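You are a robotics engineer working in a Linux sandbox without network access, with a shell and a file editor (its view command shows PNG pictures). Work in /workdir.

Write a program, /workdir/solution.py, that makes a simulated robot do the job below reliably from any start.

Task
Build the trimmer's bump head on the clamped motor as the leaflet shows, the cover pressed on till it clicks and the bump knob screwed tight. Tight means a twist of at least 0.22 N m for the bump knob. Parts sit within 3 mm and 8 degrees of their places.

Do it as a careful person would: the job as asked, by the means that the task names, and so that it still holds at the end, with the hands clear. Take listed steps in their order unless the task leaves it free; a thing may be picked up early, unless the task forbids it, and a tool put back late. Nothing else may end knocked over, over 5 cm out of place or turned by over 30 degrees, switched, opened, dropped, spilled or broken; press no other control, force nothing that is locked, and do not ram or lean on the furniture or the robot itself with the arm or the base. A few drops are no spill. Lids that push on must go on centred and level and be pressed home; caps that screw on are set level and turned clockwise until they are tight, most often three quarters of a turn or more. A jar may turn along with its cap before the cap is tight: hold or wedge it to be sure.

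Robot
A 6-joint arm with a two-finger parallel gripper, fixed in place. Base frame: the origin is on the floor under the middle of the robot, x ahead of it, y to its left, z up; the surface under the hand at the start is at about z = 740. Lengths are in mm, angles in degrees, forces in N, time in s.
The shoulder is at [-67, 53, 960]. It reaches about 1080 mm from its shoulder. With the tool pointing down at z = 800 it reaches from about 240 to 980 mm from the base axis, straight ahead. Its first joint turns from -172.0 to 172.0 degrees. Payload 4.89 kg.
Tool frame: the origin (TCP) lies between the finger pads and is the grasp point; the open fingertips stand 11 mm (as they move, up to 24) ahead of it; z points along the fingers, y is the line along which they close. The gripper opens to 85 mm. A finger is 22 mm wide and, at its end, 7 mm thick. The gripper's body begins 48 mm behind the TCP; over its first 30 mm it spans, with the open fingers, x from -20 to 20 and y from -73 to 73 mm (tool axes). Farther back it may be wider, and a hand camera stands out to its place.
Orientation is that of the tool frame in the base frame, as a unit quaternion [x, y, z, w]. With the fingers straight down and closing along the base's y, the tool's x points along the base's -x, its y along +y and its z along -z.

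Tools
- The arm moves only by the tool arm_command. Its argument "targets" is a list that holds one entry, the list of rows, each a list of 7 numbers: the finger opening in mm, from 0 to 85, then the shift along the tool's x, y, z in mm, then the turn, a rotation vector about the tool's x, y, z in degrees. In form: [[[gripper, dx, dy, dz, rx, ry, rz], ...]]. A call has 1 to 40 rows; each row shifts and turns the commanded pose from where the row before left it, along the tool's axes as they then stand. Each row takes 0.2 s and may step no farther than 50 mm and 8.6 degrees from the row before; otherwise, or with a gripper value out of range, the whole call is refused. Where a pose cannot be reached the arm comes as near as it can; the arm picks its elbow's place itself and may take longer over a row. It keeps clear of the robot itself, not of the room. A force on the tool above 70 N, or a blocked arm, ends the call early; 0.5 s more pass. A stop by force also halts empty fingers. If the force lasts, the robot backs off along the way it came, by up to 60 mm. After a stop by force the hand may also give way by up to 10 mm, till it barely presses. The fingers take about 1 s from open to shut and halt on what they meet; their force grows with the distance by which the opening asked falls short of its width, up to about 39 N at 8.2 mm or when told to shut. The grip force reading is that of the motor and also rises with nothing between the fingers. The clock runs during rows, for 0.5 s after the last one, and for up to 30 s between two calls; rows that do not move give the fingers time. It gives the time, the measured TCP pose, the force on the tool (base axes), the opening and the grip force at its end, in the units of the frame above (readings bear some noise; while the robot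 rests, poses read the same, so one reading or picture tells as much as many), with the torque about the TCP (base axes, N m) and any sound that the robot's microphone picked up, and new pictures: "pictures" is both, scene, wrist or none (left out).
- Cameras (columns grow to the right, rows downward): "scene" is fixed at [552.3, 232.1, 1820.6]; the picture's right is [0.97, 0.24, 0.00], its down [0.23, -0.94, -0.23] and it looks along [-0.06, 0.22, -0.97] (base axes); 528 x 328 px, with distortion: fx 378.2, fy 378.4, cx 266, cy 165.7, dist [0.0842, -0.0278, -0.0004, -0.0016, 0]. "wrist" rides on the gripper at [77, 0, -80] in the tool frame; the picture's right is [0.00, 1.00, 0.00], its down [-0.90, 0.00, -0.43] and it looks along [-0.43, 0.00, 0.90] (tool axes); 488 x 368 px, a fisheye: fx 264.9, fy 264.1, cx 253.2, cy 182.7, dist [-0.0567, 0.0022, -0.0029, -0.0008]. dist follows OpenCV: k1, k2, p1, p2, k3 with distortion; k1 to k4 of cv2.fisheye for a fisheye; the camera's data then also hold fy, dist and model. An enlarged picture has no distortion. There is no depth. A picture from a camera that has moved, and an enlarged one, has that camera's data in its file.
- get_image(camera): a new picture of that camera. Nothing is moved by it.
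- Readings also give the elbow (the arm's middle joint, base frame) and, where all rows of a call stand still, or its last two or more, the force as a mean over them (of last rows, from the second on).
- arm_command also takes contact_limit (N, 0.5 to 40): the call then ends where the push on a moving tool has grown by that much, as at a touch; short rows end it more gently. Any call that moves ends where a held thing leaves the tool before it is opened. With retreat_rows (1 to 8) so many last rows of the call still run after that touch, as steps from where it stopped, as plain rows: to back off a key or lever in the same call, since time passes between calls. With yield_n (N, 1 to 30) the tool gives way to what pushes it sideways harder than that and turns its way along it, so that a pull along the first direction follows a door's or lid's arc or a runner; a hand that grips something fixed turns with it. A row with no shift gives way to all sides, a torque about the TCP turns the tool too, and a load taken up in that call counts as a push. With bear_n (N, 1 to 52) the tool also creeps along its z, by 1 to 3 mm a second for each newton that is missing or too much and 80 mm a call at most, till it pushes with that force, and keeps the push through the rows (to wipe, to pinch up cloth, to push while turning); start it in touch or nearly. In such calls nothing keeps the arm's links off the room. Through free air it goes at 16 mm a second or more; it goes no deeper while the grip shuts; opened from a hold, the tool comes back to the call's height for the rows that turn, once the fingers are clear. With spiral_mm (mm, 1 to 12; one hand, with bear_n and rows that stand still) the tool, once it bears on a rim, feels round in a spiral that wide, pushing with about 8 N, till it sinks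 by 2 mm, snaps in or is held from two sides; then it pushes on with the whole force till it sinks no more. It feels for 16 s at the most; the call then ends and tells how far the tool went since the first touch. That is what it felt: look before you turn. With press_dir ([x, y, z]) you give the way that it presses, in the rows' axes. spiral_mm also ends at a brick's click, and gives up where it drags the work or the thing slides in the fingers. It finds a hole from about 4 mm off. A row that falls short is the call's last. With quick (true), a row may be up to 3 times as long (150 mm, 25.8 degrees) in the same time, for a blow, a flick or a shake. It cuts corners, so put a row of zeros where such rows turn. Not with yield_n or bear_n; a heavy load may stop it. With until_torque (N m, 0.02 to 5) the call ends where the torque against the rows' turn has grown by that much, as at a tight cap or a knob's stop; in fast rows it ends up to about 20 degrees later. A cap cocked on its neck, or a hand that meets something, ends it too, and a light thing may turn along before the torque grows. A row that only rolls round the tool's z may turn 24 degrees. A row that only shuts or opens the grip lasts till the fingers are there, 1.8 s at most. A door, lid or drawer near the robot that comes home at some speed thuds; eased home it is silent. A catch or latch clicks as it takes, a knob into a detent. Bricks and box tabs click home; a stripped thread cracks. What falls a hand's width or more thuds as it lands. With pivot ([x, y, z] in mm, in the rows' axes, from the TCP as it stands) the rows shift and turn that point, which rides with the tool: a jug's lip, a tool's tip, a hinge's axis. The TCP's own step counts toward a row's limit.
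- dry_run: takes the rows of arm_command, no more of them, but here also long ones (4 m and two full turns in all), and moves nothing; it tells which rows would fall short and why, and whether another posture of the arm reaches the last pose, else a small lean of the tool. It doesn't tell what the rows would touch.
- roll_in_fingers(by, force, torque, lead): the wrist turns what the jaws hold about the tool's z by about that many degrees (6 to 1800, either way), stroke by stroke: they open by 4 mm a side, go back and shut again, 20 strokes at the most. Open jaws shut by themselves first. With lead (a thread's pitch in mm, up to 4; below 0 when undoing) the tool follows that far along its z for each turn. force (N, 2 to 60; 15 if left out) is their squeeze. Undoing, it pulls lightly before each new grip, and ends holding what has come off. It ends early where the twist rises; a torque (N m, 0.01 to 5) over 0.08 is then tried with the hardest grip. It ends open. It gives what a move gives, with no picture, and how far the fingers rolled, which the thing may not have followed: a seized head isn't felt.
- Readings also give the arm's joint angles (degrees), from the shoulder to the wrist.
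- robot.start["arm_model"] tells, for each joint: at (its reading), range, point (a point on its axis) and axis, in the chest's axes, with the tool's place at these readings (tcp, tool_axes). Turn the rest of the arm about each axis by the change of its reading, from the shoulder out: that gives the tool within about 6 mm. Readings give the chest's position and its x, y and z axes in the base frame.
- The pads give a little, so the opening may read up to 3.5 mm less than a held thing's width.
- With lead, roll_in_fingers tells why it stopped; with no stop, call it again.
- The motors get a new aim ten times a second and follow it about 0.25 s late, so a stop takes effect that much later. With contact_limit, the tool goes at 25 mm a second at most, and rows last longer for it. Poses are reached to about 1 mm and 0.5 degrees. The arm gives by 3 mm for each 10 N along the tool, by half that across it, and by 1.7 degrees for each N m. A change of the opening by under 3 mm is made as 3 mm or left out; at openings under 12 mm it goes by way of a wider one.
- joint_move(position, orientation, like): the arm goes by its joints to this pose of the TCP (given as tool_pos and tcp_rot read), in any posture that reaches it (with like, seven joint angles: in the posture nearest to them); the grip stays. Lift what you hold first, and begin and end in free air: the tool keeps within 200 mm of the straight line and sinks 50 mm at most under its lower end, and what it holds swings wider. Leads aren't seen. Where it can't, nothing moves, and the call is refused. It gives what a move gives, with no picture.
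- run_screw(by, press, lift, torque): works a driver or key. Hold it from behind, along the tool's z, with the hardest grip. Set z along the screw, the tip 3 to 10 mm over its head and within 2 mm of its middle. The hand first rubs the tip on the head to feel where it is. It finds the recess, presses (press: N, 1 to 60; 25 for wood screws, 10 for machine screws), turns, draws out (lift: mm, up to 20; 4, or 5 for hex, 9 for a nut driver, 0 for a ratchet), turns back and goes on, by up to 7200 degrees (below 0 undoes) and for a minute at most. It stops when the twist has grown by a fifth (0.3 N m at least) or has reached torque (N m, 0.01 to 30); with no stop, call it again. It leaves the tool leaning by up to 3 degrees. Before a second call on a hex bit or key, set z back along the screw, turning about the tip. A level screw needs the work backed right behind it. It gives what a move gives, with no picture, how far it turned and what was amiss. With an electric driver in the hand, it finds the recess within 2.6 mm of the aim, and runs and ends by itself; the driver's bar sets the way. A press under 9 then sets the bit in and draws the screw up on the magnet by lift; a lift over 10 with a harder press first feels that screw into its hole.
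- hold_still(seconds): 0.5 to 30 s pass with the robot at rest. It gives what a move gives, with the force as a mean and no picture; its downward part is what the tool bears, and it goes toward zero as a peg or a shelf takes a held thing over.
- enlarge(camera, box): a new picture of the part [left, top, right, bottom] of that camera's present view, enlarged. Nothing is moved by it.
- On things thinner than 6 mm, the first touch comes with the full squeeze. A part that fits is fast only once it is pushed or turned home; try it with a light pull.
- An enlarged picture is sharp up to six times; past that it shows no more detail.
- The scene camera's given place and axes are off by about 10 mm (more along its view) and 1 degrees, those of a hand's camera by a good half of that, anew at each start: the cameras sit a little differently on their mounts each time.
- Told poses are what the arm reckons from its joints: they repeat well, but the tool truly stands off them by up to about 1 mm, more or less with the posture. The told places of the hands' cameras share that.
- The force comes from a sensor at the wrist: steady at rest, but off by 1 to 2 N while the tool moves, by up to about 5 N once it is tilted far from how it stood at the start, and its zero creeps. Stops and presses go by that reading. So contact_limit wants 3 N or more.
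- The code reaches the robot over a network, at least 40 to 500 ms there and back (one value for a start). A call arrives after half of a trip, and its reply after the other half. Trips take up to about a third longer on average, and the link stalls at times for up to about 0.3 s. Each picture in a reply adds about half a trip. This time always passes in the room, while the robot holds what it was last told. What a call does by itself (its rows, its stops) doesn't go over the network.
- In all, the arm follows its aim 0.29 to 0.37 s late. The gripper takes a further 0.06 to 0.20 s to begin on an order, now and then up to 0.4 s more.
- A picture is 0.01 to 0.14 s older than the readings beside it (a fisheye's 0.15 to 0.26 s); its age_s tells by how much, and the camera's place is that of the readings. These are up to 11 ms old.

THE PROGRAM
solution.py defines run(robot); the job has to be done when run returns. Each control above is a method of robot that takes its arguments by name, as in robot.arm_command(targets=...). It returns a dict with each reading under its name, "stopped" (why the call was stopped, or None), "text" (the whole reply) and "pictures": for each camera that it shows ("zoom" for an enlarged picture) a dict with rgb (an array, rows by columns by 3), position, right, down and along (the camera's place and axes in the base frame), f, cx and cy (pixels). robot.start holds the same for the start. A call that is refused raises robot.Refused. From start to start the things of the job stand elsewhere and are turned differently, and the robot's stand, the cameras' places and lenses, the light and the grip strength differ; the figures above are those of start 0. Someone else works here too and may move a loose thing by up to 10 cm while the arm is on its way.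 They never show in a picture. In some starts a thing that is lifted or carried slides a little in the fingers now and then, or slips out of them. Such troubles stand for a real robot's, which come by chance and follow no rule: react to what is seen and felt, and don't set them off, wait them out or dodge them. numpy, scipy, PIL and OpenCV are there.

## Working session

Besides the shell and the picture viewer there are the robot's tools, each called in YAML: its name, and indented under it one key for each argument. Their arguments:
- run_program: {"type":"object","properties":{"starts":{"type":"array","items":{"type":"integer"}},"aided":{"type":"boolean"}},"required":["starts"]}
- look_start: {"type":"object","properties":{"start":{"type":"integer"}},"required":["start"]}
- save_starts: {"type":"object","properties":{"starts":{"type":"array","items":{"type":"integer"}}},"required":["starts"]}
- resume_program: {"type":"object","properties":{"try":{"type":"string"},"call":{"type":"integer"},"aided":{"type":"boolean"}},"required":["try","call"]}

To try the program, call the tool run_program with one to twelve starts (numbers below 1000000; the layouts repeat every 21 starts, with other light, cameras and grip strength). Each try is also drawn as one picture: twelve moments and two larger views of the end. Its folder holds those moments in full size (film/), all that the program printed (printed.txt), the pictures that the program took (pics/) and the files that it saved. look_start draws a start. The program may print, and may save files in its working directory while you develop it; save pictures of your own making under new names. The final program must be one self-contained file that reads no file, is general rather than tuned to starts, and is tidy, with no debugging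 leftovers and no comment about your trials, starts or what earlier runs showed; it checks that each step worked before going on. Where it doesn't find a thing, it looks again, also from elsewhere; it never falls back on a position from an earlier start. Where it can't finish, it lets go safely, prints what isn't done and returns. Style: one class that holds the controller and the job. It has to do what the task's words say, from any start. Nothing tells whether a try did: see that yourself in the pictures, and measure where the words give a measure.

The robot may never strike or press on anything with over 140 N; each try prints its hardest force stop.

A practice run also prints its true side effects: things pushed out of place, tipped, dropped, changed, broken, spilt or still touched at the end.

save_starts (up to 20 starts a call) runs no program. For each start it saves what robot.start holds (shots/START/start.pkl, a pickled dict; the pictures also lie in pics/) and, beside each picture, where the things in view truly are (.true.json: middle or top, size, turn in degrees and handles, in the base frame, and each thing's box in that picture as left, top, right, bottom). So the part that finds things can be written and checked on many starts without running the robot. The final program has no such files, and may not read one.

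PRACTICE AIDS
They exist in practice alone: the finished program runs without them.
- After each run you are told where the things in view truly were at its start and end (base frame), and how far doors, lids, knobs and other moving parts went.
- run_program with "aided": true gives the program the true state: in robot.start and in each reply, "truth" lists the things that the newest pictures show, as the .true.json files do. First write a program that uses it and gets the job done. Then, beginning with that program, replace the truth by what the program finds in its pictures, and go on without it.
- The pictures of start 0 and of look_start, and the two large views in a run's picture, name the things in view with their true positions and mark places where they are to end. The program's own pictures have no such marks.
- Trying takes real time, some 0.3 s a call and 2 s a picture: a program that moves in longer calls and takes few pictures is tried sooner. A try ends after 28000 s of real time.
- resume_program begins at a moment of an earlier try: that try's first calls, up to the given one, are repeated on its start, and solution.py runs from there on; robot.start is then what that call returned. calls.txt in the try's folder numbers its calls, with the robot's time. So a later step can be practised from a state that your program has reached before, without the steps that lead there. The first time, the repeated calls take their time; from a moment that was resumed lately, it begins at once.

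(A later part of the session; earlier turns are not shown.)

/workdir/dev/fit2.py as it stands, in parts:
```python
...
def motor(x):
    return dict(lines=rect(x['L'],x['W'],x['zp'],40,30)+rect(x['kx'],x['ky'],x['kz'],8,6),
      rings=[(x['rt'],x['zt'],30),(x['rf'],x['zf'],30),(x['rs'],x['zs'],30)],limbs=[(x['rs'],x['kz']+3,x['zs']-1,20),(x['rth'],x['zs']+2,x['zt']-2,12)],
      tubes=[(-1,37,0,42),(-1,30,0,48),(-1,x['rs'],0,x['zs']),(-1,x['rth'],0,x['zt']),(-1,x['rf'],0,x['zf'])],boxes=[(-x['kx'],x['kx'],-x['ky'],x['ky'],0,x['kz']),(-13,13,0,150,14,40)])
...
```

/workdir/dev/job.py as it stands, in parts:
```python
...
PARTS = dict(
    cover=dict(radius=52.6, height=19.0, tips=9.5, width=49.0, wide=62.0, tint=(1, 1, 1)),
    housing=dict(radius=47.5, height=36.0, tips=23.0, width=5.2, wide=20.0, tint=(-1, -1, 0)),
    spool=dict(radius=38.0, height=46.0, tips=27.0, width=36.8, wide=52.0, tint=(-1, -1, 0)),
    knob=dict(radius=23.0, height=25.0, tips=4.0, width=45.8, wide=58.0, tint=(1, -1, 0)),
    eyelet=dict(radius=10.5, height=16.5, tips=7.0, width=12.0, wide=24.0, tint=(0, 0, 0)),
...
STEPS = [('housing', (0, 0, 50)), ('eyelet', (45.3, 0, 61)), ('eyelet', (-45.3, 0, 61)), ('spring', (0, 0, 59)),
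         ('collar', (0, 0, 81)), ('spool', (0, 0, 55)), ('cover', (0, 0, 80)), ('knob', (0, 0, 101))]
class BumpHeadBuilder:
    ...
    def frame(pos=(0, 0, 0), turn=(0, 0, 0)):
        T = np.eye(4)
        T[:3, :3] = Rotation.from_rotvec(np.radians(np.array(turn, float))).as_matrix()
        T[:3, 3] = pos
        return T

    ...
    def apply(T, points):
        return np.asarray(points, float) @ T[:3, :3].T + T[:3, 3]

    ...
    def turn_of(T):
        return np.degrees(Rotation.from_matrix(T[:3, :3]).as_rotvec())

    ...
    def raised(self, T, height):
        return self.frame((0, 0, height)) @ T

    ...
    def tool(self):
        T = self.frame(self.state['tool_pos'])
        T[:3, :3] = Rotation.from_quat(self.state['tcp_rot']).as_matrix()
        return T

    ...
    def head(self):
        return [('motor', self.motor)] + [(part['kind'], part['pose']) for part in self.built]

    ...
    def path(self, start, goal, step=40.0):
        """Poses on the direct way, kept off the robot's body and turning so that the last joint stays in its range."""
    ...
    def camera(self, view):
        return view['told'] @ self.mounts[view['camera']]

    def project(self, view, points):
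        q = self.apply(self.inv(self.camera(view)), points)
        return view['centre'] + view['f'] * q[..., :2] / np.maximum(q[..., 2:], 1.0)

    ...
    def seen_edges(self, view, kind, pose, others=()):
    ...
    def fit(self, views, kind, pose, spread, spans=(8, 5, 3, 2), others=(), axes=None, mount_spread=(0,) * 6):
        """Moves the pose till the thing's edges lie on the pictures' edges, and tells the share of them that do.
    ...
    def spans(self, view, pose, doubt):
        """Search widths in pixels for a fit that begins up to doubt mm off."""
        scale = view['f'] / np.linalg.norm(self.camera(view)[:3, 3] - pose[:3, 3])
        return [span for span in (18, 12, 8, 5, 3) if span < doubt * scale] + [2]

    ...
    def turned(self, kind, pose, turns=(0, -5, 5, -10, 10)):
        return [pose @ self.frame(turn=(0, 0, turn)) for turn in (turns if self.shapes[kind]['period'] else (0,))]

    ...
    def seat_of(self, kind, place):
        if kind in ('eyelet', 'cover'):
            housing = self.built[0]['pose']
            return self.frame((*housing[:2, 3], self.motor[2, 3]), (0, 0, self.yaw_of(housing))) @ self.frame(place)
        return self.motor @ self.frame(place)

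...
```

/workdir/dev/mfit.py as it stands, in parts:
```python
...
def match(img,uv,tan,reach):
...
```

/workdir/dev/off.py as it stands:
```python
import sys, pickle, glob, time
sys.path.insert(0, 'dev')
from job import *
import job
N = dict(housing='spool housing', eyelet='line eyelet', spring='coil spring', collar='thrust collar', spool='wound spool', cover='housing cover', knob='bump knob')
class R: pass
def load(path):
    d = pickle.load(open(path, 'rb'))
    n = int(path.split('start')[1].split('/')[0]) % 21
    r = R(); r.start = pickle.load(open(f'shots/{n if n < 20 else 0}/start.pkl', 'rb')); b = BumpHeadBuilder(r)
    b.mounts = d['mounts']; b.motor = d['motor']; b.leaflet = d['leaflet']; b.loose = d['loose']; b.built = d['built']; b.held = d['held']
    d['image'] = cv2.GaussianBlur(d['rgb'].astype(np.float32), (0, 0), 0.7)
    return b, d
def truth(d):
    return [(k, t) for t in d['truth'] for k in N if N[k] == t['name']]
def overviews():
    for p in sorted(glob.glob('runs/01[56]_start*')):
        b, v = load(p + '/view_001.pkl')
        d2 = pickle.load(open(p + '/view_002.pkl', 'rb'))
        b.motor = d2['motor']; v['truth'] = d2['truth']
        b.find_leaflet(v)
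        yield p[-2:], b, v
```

View /workdir/v/a.png

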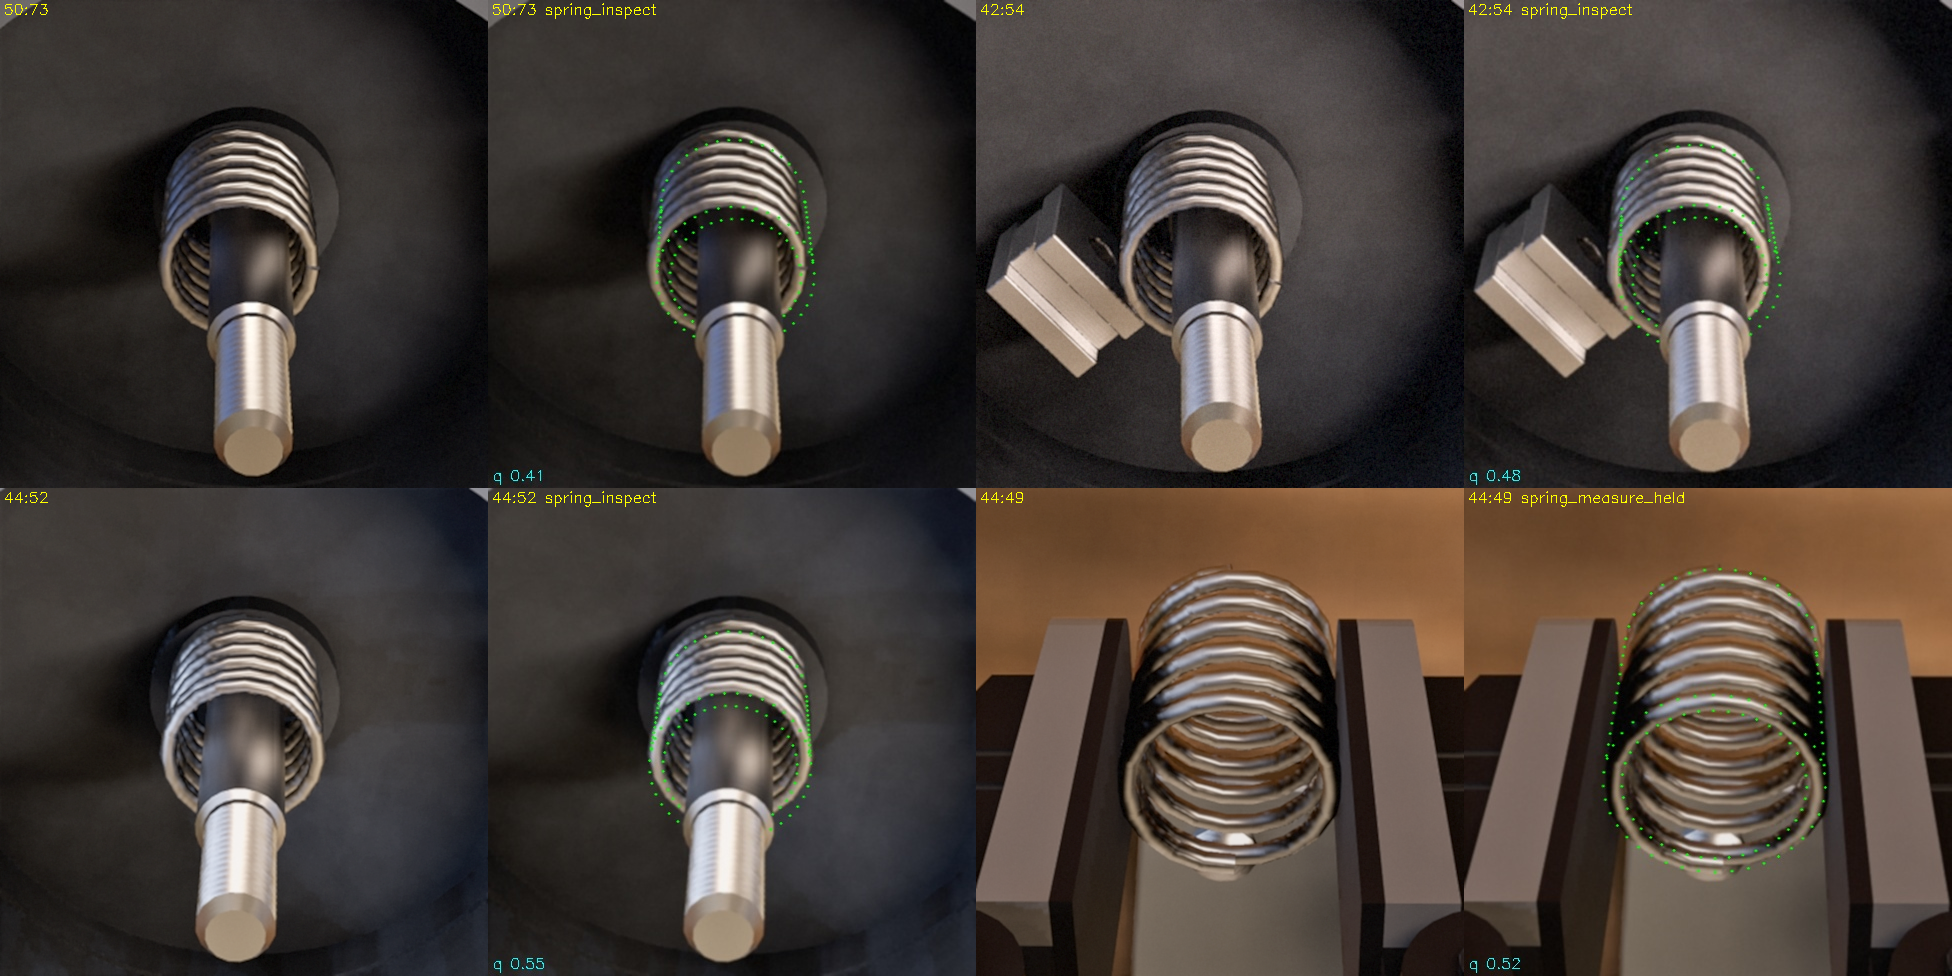

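```bash
cd /workdir && cat > dev/loc.py <<'E'
import sys; sys.path.insert(0,'dev')
from off import *
import types
def edge_field(image):
    gx, gy = (cv2.Sobel(np.sqrt(image + 4), -1, *d) / 8 for d in ((1, 0), (0, 1)))
    c, s, energy = (cv2.GaussianBlur(v.sum(axis=2), (0, 0), 0.8) for v in (gx * gx - gy * gy, 2 * gx * gy, gx * gx + gy * gy))
    return c / (energy + FLOOR), s / (energy + FLOOR)
FLOOR=0.04
def draw_edges(self, view, edges, pose):
    pixels = self.project(view, self.apply(pose, edges[:, :3]))
    tangent = self.project(view, self.apply(pose, edges[:, :3] + 0.1 * edges[:, 3:])) - pixels
    return pixels, tangent / (np.linalg.norm(tangent, axis=1, keepdims=True) + 1e-9)
def agreement(self, view, kind, pose, others=()):
    edges = self.seen_edges(view, kind, pose, others)
    if len(edges) <= 12: return 0.0
    pixels, tangent = draw_edges(self, view, edges, pose)
    def step(a, b):
        grid = pixels[:, None] + np.linspace(-3, 3, 5)[:, None] * b[:, None]
        sides = [cv2.remap(view['image'], (grid + side * a[:, None]).astype(np.float32), None, cv2.INTER_LINEAR) for side in (-1.5, 1.5)]
        return ((sides[1] - sides[0]).mean(axis=1) ** 2).sum(axis=1)
    normal = tangent[:, ::-1] * (-1, 1)
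    across, along = step(normal, tangent), 4 * step(tangent, normal / 2)
    return float(np.mean((across - along) / (across + along + 36)))
def locate(self, view, kind, guesses, doubt, spread, others=(), axes=None, tries=6):
    """doubt: half-widths along the three axes, one of them zero."""
    axes = np.eye(4) if axes is None else axes
    scale = view['f'] / np.linalg.norm(self.camera(view)[:3, 3] - guesses[0][:3, 3])
    step = max(1.5 / scale, max(doubt) / 24)
    shrink = 1 / (step * scale)
    c, s = edge_field(cv2.resize(view['image'], None, fx=shrink, fy=shrink, interpolation=cv2.INTER_AREA))
    field = np.dstack([c, s])
    grid = np.stack(np.meshgrid(*[np.arange(-round(d / step), round(d / step) + 1) * step for d in doubt], indexing='ij'), axis=3)
    shifts = grid.reshape(-1, 3) @ axes[:3, :3].T
    peaks = []
    for pose in guesses:
        edges = self.seen_edges(view, kind, pose, others)
        if len(edges) > 12:
            pixels, (tx, ty) = draw_edges(self, view, edges, pose)[0], draw_edges(self, view, edges, pose)[1].T
            middle = self.middle(kind, pose)
            moves = self.project(view, middle + shifts) - self.project(view, middle)
            spots = ((pixels + moves[:, None] + 0.5) * shrink - 0.5).astype(np.float32)
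            score = (cv2.remap(field, spots, None, cv2.INTER_LINEAR) * np.c_[ty * ty - tx * tx, -2 * tx * ty]).sum(axis=2).mean(axis=1)
            for _ in range(3):
                best = score.argmax()
                peaks.append((score[best], self.frame(shifts[best]) @ pose))
                score[np.linalg.norm(moves - moves[best], axis=1) < 3.5 / shrink] = -1
    best = -1.0, None, 0
    for _, pose in sorted(peaks, key=lambda peak: -peak[0])[:tries]:
        T = axes.copy(); T[:3, 3] = self.middle(kind, pose)
        pose, q = self.fit([view], kind, pose, spread, self.spans(view, pose, 2 * step + 0.4), others, T)
        best = max(best, (agreement(self, view, kind, pose, others), pose, q), key=lambda match: match[0])
    return best
def ld(f):
    b,v=load(f); b.state=dict(tool_pos=v['tool'][:3,3],tcp_rot=Rotation.from_matrix(v['tool'][:3,:3]).as_quat(),finger_gap=v['gap'])
    return b,v
def show(b,view,kind,pose,others=(),text=''):
    im = (255 * (view['image'][..., ::-1] / 255) ** 0.75).astype(np.uint8).copy()
    e = b.seen_edges(view, kind, pose, others)
    for p in b.project(view, b.apply(pose, e[:, :3])):
        cv2.circle(im, tuple(int(v * 16) for v in p), 12, (0, 255, 0), -1, cv2.LINE_AA, 4)
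    cv2.putText(im, text, (4, 14), 0, 0.5, (255, 255, 0)); return im
E
cat > dev/t13.py <<'E'
from loc import *
np.set_printoptions(suppress=True, precision=1, linewidth=200)
out=[]; t0=time.time()
for p in sorted(glob.glob('runs/017_start*')):
    for f in sorted(glob.glob(p+'/view_*.pkl')):
        d=pickle.load(open(f,'rb'))
        if d['tag']!='inspect': continue
        b,v=ld(f)
        kind,place=STEPS[len(b.built)]; seat=b.seat_of(kind,place)
        spread = (1, 1, 1, 1, 1, 2 if b.shapes[kind]['period'] else 0)
        a,pose,q=locate(b,v,kind,b.turned(kind,seat,(0,-4,4)),(3.5,3.5,0),spread,others=b.head())
        ts=[t for t in d['truth'] if t['name']==N[kind]]
        m=b.middle(kind,seat)
        dist=min([np.linalg.norm(np.array(t['centre'])-m) for t in ts]+[999])
        out.append((kind,dist<5,q,a,p[-2:]+':'+f[-7:-4],dist,np.linalg.norm((pose-seat)[:3,3])))
for k in PARTS:
    for ok in (True,False):
        print(k,ok,' '.join('%.2f/%.2f[%.1f]'%(o[2],o[3],o[6])+('(%s %.0f)'%o[4:6] if (o[3]<0.45 if ok else o[3]>0.15) else '') for o in sorted(out,key=lambda o:o[3]) if o[0]==k and o[1]==ok))
print((time.time()-t0)/len(out))
E
cd /workdir && PYTHONPATH=$PYTHONPATH:dev python3 dev/t13.py
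cat > dev/t14.py <<'E'
from loc import *
np.set_printoptions(suppress=True, precision=1, linewidth=200)
res={}
for p in sorted(glob.glob('runs/017_start*')):
    first=None; n={}
    for f in sorted(glob.glob(p+'/view_*.pkl')):
        d=pickle.load(open(f,'rb'))
        if d['tag']!='measure_held': first=None; continue
        b,v=ld(f); kind=b.held['kind']
        if first is None:
            n[kind]=n.get(kind,0)+1; cnt=0
            first=b.held['in_hand']
            if abs((b.tool@first)[2,3]-765)<8 and n[kind]==1: first=b.inv(b.tool)@b.raised(b.tool@first,b.motor[2,3]-740)
        cnt+=1
        if n[kind]>2 or cnt>2: continue
        guess=b.tool@first
        y=b.tool[:3,1]; axes=np.eye(4); axes[:3,:3]=np.c_[np.cross(y,guess[:3,2]),y,guess[:3,2]]
        axes[:3,:3]=Rotation.from_matrix(axes[:3,:3]).as_matrix()
        per=b.shapes[kind]['period']
        a,pose,q=locate(b,v,kind,b.turned(kind,guess,(0,-4,4)),(0,2,8),(0.6,1,1.5,1,1.5,1.5 if per else 0),others=b.head(),axes=axes)
        mv=axes[:3,:3].T@(b.middle(kind,pose)-b.middle(kind,guess)); rot=axes[:3,:3].T@b.turn_of(pose@b.inv(guess))
        ts=[t for t in d['truth'] if t['name']==N[kind]]
        t=min(ts,key=lambda t:np.linalg.norm(np.array(t['centre'])-b.middle(kind,pose)))
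        mt=[t for t in pickle.load(open(p+'/view_002.pkl','rb'))['truth'] if 'motor' in t['name']]
        res.setdefault(kind,[]).append('%s:%s a%.2f q%.2f mv%s r%s e%s'%(p[-2:],f[-7:-4],a,q,mv,rot,np.array(t['centre'])-b.middle(kind,pose)))
        first=b.inv(b.tool)@pose
for k in sys.argv[1:]:
    print(k); print('\n'.join(res[k]))
E
python3 dev/t14.py spring collar
```

```text
cover True 0.79/0.78[0.4] 0.91/0.80[0.7] 0.86/0.80[0.7] 0.94/0.80[1.3] 0.92/0.81[0.3] 0.87/0.82[0.8] 0.91/0.85[0.5]
cover False 
housing True 0.94/0.81[1.0] 0.90/0.81[0.9] 0.97/0.84[0.8] 0.98/0.86[1.1] 0.96/0.86[0.7] 0.96/0.86[0.5] 0.95/0.87[1.0] 0.98/0.87[0.7] 0.99/0.88[0.3] 0.98/0.88[0.5]
housing False 
spool True 0.63/0.39[1.5](51:064 1) 0.59/0.40[0.5](48:103 1) 0.61/0.49[1.8] 0.67/0.51[1.7] 0.68/0.65[1.4] 0.72/0.66[1.0]
spool False 0.36/-0.14[4.8] 0.31/-0.11[2.1] 0.31/-0.10[3.3] 0.35/-0.09[5.0] 0.37/-0.08[4.2] 0.39/0.02[1.2] 0.38/0.03[4.0] 0.50/0.05[3.9] 0.41/0.06[3.9]
knob True 0.76/0.49[0.3] 0.70/0.50[0.2] 0.73/0.51[0.2] 0.69/0.53[0.4] 0.82/0.56[1.1] 0.77/0.59[0.5]
knob False 
eyelet True 0.84/0.70[1.1] 0.83/0.76[1.7] 0.73/0.76[0.4] 0.92/0.76[1.3] 0.85/0.80[1.4] 0.84/0.81[0.8] 0.80/0.81[1.1] 0.97/0.81[1.5] 0.94/0.83[0.9] 0.80/0.83[0.9] 0.85/0.84[0.9] 0.94/0.84[0.7] 0.95/0.84[0.3] 0.95/0.84[1.3] 0.95/0.85[1.2] 0.87/0.85[2.5] 0.87/0.86[0.9] 0.89/0.89[1.2]
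eyelet False 0.39/0.02[3.0] 0.21/0.12[2.1] 0.25/0.15[3.4](50:039 112) 0.54/0.20[3.7](45:040 13) 0.34/0.28[2.9](50:041 112)
collar True 0.88/0.58[0.5] 0.89/0.66[0.7] 0.89/0.71[0.4] 0.94/0.72[0.5] 0.93/0.76[0.5] 0.94/0.77[0.8] 0.93/0.78[0.6] 0.93/0.79[0.5] 0.98/0.80[0.9]
collar False 
spring True 0.67/0.51[1.4] 0.68/0.55[1.3] 0.71/0.58[0.6] 0.70/0.61[1.5] 0.57/0.61[1.4] 0.58/0.66[2.4] 0.59/0.68[2.5] 0.64/0.68[2.5] 0.63/0.69[1.8] 0.67/0.74[1.7]
spring False 
0.07282180190086365
spring
42:051 a0.54 q0.69 mv[-0.  -0.8  1.7] r[ 0.3 -1.6 -0. ] e[ 1.   2.2 -0.2]
42:052 a0.54 q0.65 mv[-0.3 -0.2  0.1] r[-0.1 -0.7 -0. ] e[ 1.8  1.8 -1.4]
43:048 a0.59 q0.67 mv[ 0.6  0.4 -0.3] r[ 0.1 -0.8  0. ] e[0.1 0.7 1.2]
43:049 a0.60 q0.65 mv[ 0.3  0.1 -0.9] r[ 0.2 -0.2  0. ] e[-0.1 -0.2  1.7]
44:049 a0.47 q0.65 mv[0.1 0.3 0.5] r[-0.4 -0.4  0. ] e[ 0.7 -1.4  1.1]
44:050 a0.57 q0.65 mv[ 0.1  0.3 -0.9] r[ 0.1 -1.1  0. ] e[ 0.6 -1.4  0.9]
45:043 a0.42 q0.60 mv[ 1.1 -0.2 -0.1] r[-0.3 -0.7  0. ] e[-0.9  0.4  0.8]
45:044 a0.50 q0.61 mv[ 0.4 -0.3 -0.4] r[-0.3 -2.2  0. ] e[-1.4  0.4  1.2]
46:051 a0.49 q0.54 mv[ 0.3 -0.4 -1.5] r[-0.9 -0.6  0. ] e[-1.6  0.3  1.7]
46:052 a0.56 q0.48 mv[-0.1 -0.8  0.2] r[ 0.3 -1.   0. ] e[-0.7  1.1  1. ]
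47:048 a0.55 q0.65 mv[ 0.6 -0.5  1.4] r[ 0.1 -1.3  0. ] e[ 1.8  1.5 -0.5]
47:049 a0.55 q0.65 mv[ 0.   0.2 -0.2] r[ 0.1 -0.3 -0. ] e[ 0.8  1.7 -0.1]
48:076 a0.54 q0.62 mv[0.5 0.7 0.6] r[ 0.6 -1.7 -0. ] e[-0.8 -0.7  0.5]
48:077 a0.48 q0.67 mv[-0.1  0.2 -0.1] r[-0.1  0.5  0. ] e[-0.1 -1.7 -0.3]
49:046 a0.53 q0.54 mv[ 0.5 -0.4 -0.9] r[ 0.4 -1.9  0. ] e[-1.6 -0.7  1.1]
49:047 a0.50 q0.60 mv[-0.3 -0.   0.3] r[ 0.8 -1.5 -0. ] e[-1.2 -1.1  1. ]
50:068 a0.50 q0.67 mv[ 0.2 -0.4 -0.2] r[ 0.5 -1.4 -0. ] e[-0.4  0.5  1. ]
50:069 a0.50 q0.63 mv[ 0.1 -0.4  0.4] r[-0.3 -0.4 -0. ] e[0.1 0.3 0. ]
51:049 a0.55 q0.69 mv[ 0.7  0.4 -1.6] r[ 0.5 -0.8 -0. ] e[-0.3 -0.9  2.2]
51:050 a0.56 q0.63 mv[ 0.3  0.  -0.1] r[ 0.4 -0.6 -0. ] e[-0.7 -1.   3.1]
collar
42:057 a0.83 q0.94 mv[ 0.6 -0.7  0.3] r[ 0.  -0.1 -0. ] e[-0.1  0.5  0.3]
42:058 a0.84 q0.94 mv[ 0.2 -0.5 -0.4] r[-0.1  0.1 -0. ] e[0.1 1.4 0.4]
42:062 a0.73 q0.93 mv[-0.1 -0.8 -0.2] r[ 0.3 -0.1 -0. ] e[0.8 1.3 0.6]
42:063 a0.79 q0.94 mv[-0.  -0.1 -0.1] r[ 0.  -0.1  0. ] e[0.6 1.2 1.2]
43:054 a0.76 q0.92 mv[ 0.2  0.3 -0.1] r[ 0.  -0.1  0. ] e[-0.2 -0.3  0.6]
43:055 a0.75 q0.90 mv[ 0.1 -0.1  0.3] r[ 0.1 -0.1  0. ] e[0.2 0.3 0.9]
44:055 a0.85 q0.94 mv[ 0.7  0.5 -0.2] r[ 0.1 -0.1  0. ] e[ 0.6 -1.8  0.8]
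44:056 a0.83 q0.94 mv[-0.1  0.1 -0.3] r[ 0.1  0.1 -0. ] e[-0.2 -2.2  1.5]
45:049 a0.73 q0.89 mv[ 0.1 -0.  -0.1] r[ 0.1  0.1 -0. ] e[-0.2  0.4 -0.3]
45:050 a0.82 q0.94 mv[-0.2 -0.6  0. ] r[ 0.1  0.1 -0. ] e[-0.3  0.2 -0.4]
45:055 a0.72 q0.94 mv[ 0.3 -1.  -0.1] r[0.2 0.2 0. ] e[-0.9  0.1  0.5]
45:056 a0.75 q0.93 mv[-0.1  0.6  0.4] r[0.2 0.2 0. ] e[-0.2  0.5  0.4]
46:059 a0.85 q0.91 mv[-0.2  0.1  0.3] r[ 0.4 -0.1 -0. ] e[-0.8  0.6 -0.5]
46:060 a0.81 q0.93 mv[-0.7 -0.8  0.3] r[ 0.   0.1 -0. ] e[-0.1  0.9 -0.6]
46:063 a0.80 q0.93 mv[ 0. -1. -0.] r[-0.4 -0.1  0. ] e[-0.3  0.6 -0.7]
47:054 a0.83 q0.96 mv[ 0.5 -0.3 -0.4] r[0.  0.1 0. ] e[0.7 1.2 0.5]
47:055 a0.82 q0.94 mv[-0.  -0.2  0.3] r[ 0.  -0.1 -0. ] e[-0.   1.9  1.4]
48:082 a0.70 q0.95 mv[-0.5 -0.1  0.1] r[ 0.4 -0.1  0. ] e[-0.3 -1.  -0.3]
48:083 a0.78 q0.94 mv[0.9 1.  0.7] r[-0.   0.1 -0. ] e[ 0.2 -0.9 -0.5]
48:086 a0.77 q0.96 mv[-0.4  0.8  0.6] r[-0.1 -0.1  0. ] e[-0.4 -0.6 -0.5]
49:052 a0.76 q0.94 mv[ 0.9 -0.4 -0.6] r[ 0.1 -0.4  0. ] e[-1.  -0.9  1. ]
49:053 a0.73 q0.93 mv[-0.4 -0.4  0.5] r[-0.1  0.2  0. ] e[-1.2 -0.7  0.3]
50:076 a0.80 q0.94 mv[ 0.7 -0.7 -0.1] r[ 0.2 -0.2  0. ] e[-0.2  0.5 -0. ]
50:079 a0.81 q0.95 mv[ 0.2 -0.7 -0. ] r[-0.3 -0.2 -0. ] e[-0.3  0.6  0.6]
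51:055 a0.71 q0.91 mv[ 0.2  0.5 -0.5] r[ 0.4 -0.   0. ] e[ 0.  -0.6  1.3]
51:056 a0.73 q0.89 mv[ 0.  -0.2  0.5] r[0.  0.2 0. ] e[-0.1  0.2  0.8]
```

```bash
cd /workdir && python3 dev/t14.py eyelet spool knob housing cover | awk '{print}' | sed 's/  */ /g; s/\[ /[/g' | cut -c1-90 | awk 'NF==1{print;next}{split($2,a,"a"); if (a[2]<0.62 || NR%4==0) print}'
```

```text
eyelet
42:030 a0.60 q0.86 mv[-0.1 -0.4 0.2] r[0. -0.9 0.9] e[-0.2 1.1 0.8]
42:036 a0.64 q0.80 mv[0.4 -0.7 -0.4] r[-0.4 0.3 -0.3] e[0.4 1.3 0.3]
43:029 a0.52 q0.60 mv[0.1 0. 0.4] r[0.3 0.4 -0.4] e[-0.4 0.7 0.5]
43:030 a0.51 q0.50 mv[0.4 0.1 -1.2] r[-0.3 0. -2. ] e[-0.4 0. 0.9]
43:037 a0.66 q0.74 mv[-0.1 0.7 -0. ] r[-0. 0. 0.4] e[1. 1. 0.4]
44:035 a0.69 q0.75 mv[0.1 -0. 0.3] r[-0.2 0. -0.5] e[-0.3 -1.6 0.6]
45:029 a0.60 q0.82 mv[0.2 -0.6 0.3] r[0.4 0.4 0.9] e[-0.5 0.7 -0.2]
45:037 a0.59 q0.81 mv[0.3 -0.2 -0.2] r[-0.2 0.3 0.9] e[-1.1 0.3 0.3]
45:038 a0.62 q0.84 mv[-0.1 -0.6 0.3] r[-0.3 -0.2 -0.8] e[-1. 0. -0.3]
46:035 a0.74 q0.79 mv[0.1 -0.2 -0.2] r[0.1 -0.1 0.8] e[-0.6 0.9 -0.2]
47:036 a0.79 q0.72 mv[0.7 -0.6 -0.4] r[1.2 -0.3 2.4] e[0.6 1.6 1. ]
48:037 a0.67 q0.74 mv[0.4 -0. -1.9] r[-0.8 1.4 0.1] e[-0.8 -1.2 -0.4]
49:029 a0.60 q0.75 mv[0.1 -0.8 -0.2] r[0.1 0. 0.6] e[-0.7 -0.9 0.7]
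49:030 a0.57 q0.72 mv[0.4 0.8 -0.2] r[-1.5 1.7 -0.5] e[-1.3 -1.8 1.3]
49:035 a0.59 q0.56 mv[-0.1 -1.3 0.1] r[-0.8 -0.2 -1.6] e[-0.9 -0.5 0.4]
50:035 a0.60 q0.76 mv[-0.1 -0.6 -0. ] r[-0.6 -0.3 -0.1] e[-0.9 0.4 0.2]
51:029 a0.66 q0.78 mv[0.7 -0.4 0.1] r[-0.2 -0.2 0.4] e[-0.9 -0.3 0.9]
51:039 a0.53 q0.65 mv[0.7 -0.7 0.7] r[-0.6 -0.5 -1.3] e[-0. -0.4 1.2]
spool
42:068 a0.60 q0.68 mv[0.4 -1.1 0.2] r[-0.2 -0.3 -0. ] e[0.5 1. 0.5]
42:069 a0.48 q0.68 mv[-0.2 0.6 0.1] r[0.1 0.1 0. ] e[0.2 1. 0.6]
42:073 a0.54 q0.70 mv[0.2 -0.5 0.5] r[0.5 -0.6 0. ] e[0.8 1.1 0.5]
42:074 a0.51 q0.71 mv[0.3 -0.3 0.7] r[-0.2 -0.2 0. ] e[0.1 0.8 -0.9]
43:060 a0.52 q0.66 mv[0.1 -0.1 -0.7] r[0.1 -0.1 -0. ] e[-0. 1. 0.8]
43:064 a0.58 q0.68 mv[0.1 0.4 -1.2] r[-0. -0. 0.] e[-0.4 -0.1 1.4]
44:064 a0.70 q0.80 mv[0.4 0.3 0.8] r[0.1 -0. -0. ] e[-0.2 -1.7 1.1]
45:062 a0.50 q0.76 mv[0.3 0. 0.1] r[-0.1 0.1 -0. ] e[-0.4 0.5 0.5]
45:066 a0.60 q0.79 mv[0.2 -0.2 -0.6] r[-0. -0.1 -0. ] e[-0.6 0.7 0.6]
45:067 a0.52 q0.75 mv[0.1 0. -0.1] r[0.2 0.4 -0. ] e[-1.1 0.5 0.4]
46:079 a0.61 q0.80 mv[-0.5 -0.6 0.1] r[-0.4 -0.1 0. ] e[-1. 0.4 -0.7]
47:061 a0.58 q0.77 mv[0.1 0.3 -0.7] r[0.1 0. 0. ] e[0.4 1. 1.1]
48:100 a0.51 q0.71 mv[-0.2 1. -0.4] r[0.3 -0.2 -0. ] e[-0.6 -1.1 -0.2]
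48:101 a0.49 q0.73 mv[-0.5 0.1 0.2] r[-0.2 0.1 -0. ] e[-1. -0.6 0. ]
49:058 a-0.10 q0.41 mv[-0. 2. 0.2] r[-0.3 0.7 -0. ] e[0.6 -2.9 -14.4]
51:061 a0.50 q0.70 mv[0.6 0.5 -0.4] r[0.2 -0.4 0. ] e[-0.1 0.2 1. ]
51:062 a0.43 q0.65 mv[0.2 -0.4 0.4] r[0.1 -0.1 -0. ] e[-0.7 0. 0.2]
knob
43:080 a0.40 q0.74 mv[0.6 -0. 0.4] r[0. 0.1 0. ] e[-0.5 0.7 0.8]
43:083 a0.50 q0.68 mv[0.3 -0.1 0.2] r[-0.3 0. -0. ] e[-0. 0.3 0.3]
44:075 a0.45 q0.73 mv[0.6 0.7 -0.4] r[-0. 0.2 0. ] e[-0.5 -2.2 1.2]
44:076 a0.45 q0.67 mv[0.2 -0. 0.1] r[0.1 0. -0. ] e[-0.3 -2.1 1.5]
44:082 a0.47 q0.74 mv[0.2 0.5 -0.1] r[0.4 0.2 0. ] e[0.1 -1.8 1.5]
44:083 a0.43 q0.74 mv[-0.1 0.2 -0.3] r[0. -0.1 -0. ] e[-0.4 -1.7 1.1]
46:090 a0.43 q0.82 mv[-0.4 -0.5 -0.3] r[0.1 -0.3 -0. ] e[-1.4 0.4 -0.2]
46:093 a0.48 q0.81 mv[0.5 -0.8 0.5] r[0.3 0.1 0. ] e[-0.9 0.4 -0.5]
46:094 a0.53 q0.78 mv[-0.2 0.2 -0.6] r[-0.1 -0.1 0. ] e[-0.2 0.6 0.1]
47:072 a0.49 q0.77 mv[0.3 -0.6 -0.4] r[0.1 0.1 -0. ] e[0.1 1.6 1.4]
47:073 a0.47 q0.81 mv[0. 0.3 -0.1] r[0.1 0. 0. ] e[0.7 1.7 0.7]
48:112 a0.52 q0.82 mv[-0.7 0.9 -0.2] r[-0.3 -0.2 -0. ] e[-0.9 -0.5 0.1]
48:113 a0.57 q0.83 mv[-0.1 -0.5 0.6] r[0.1 0. 0. ] e[-0.5 -0.4 -0. ]
49:070 a0.51 q0.76 mv[0.4 -0.2 -0.2] r[-0.1 0.7 -0. ] e[-1.1 0. 0.6]
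49:071 a0.51 q0.83 mv[0. -0.5 -0.4] r[0.2 -1. -0. ] e[-1.1 -1.2 1.3]
51:073 a0.43 q0.74 mv[1.1 0.7 -0.2] r[-0.3 0.6 -0. ] e[0.2 0.3 1.3]
51:074 a0.39 q0.73 mv[0.7 -0.2 -0.6] r[0.3 -0.4 0. ] e[-0.7 -0.1 1.8]
housing
43:024 a0.78 q0.93 mv[0.1 0.1 -0.1] r[0. -0. -0.] e[0.1 0.2 1.1]
45:024 a0.80 q0.97 mv[-0.3 0.6 -0. ] r[-0.1 -0.1 0. ] e[0.1 0.6 0.3]
47:024 a0.77 q0.81 mv[-0.1 0.2 0.7] r[-0.1 0.3 -0.4] e[0.3 1.1 1.7]
49:024 a0.75 q0.74 mv[0.1 0.5 0.1] r[-0.4 0.1 -4.2] e[-1.2 0.4 0.4]
51:024 a0.81 q0.97 mv[-1.1 0.5 -0.5] r[-0.1 0. 0. ] e[0.1 -0.4 1.3]
cover
44:069 a0.71 q0.65 mv[0.5 0.5 0.1] r[-0.4 -1.3 0. ] e[1. -1.4 1.3]
47:066 a0.69 q0.91 mv[0.9 0.1 0.1] r[0.1 -0.1 -0. ] e[0.3 1.6 0.4]
49:064 a0.67 q0.78 mv[-0.4 -1.1 0.3] r[0.2 0.5 -0. ] e[-1. -0.8 0.5]
```

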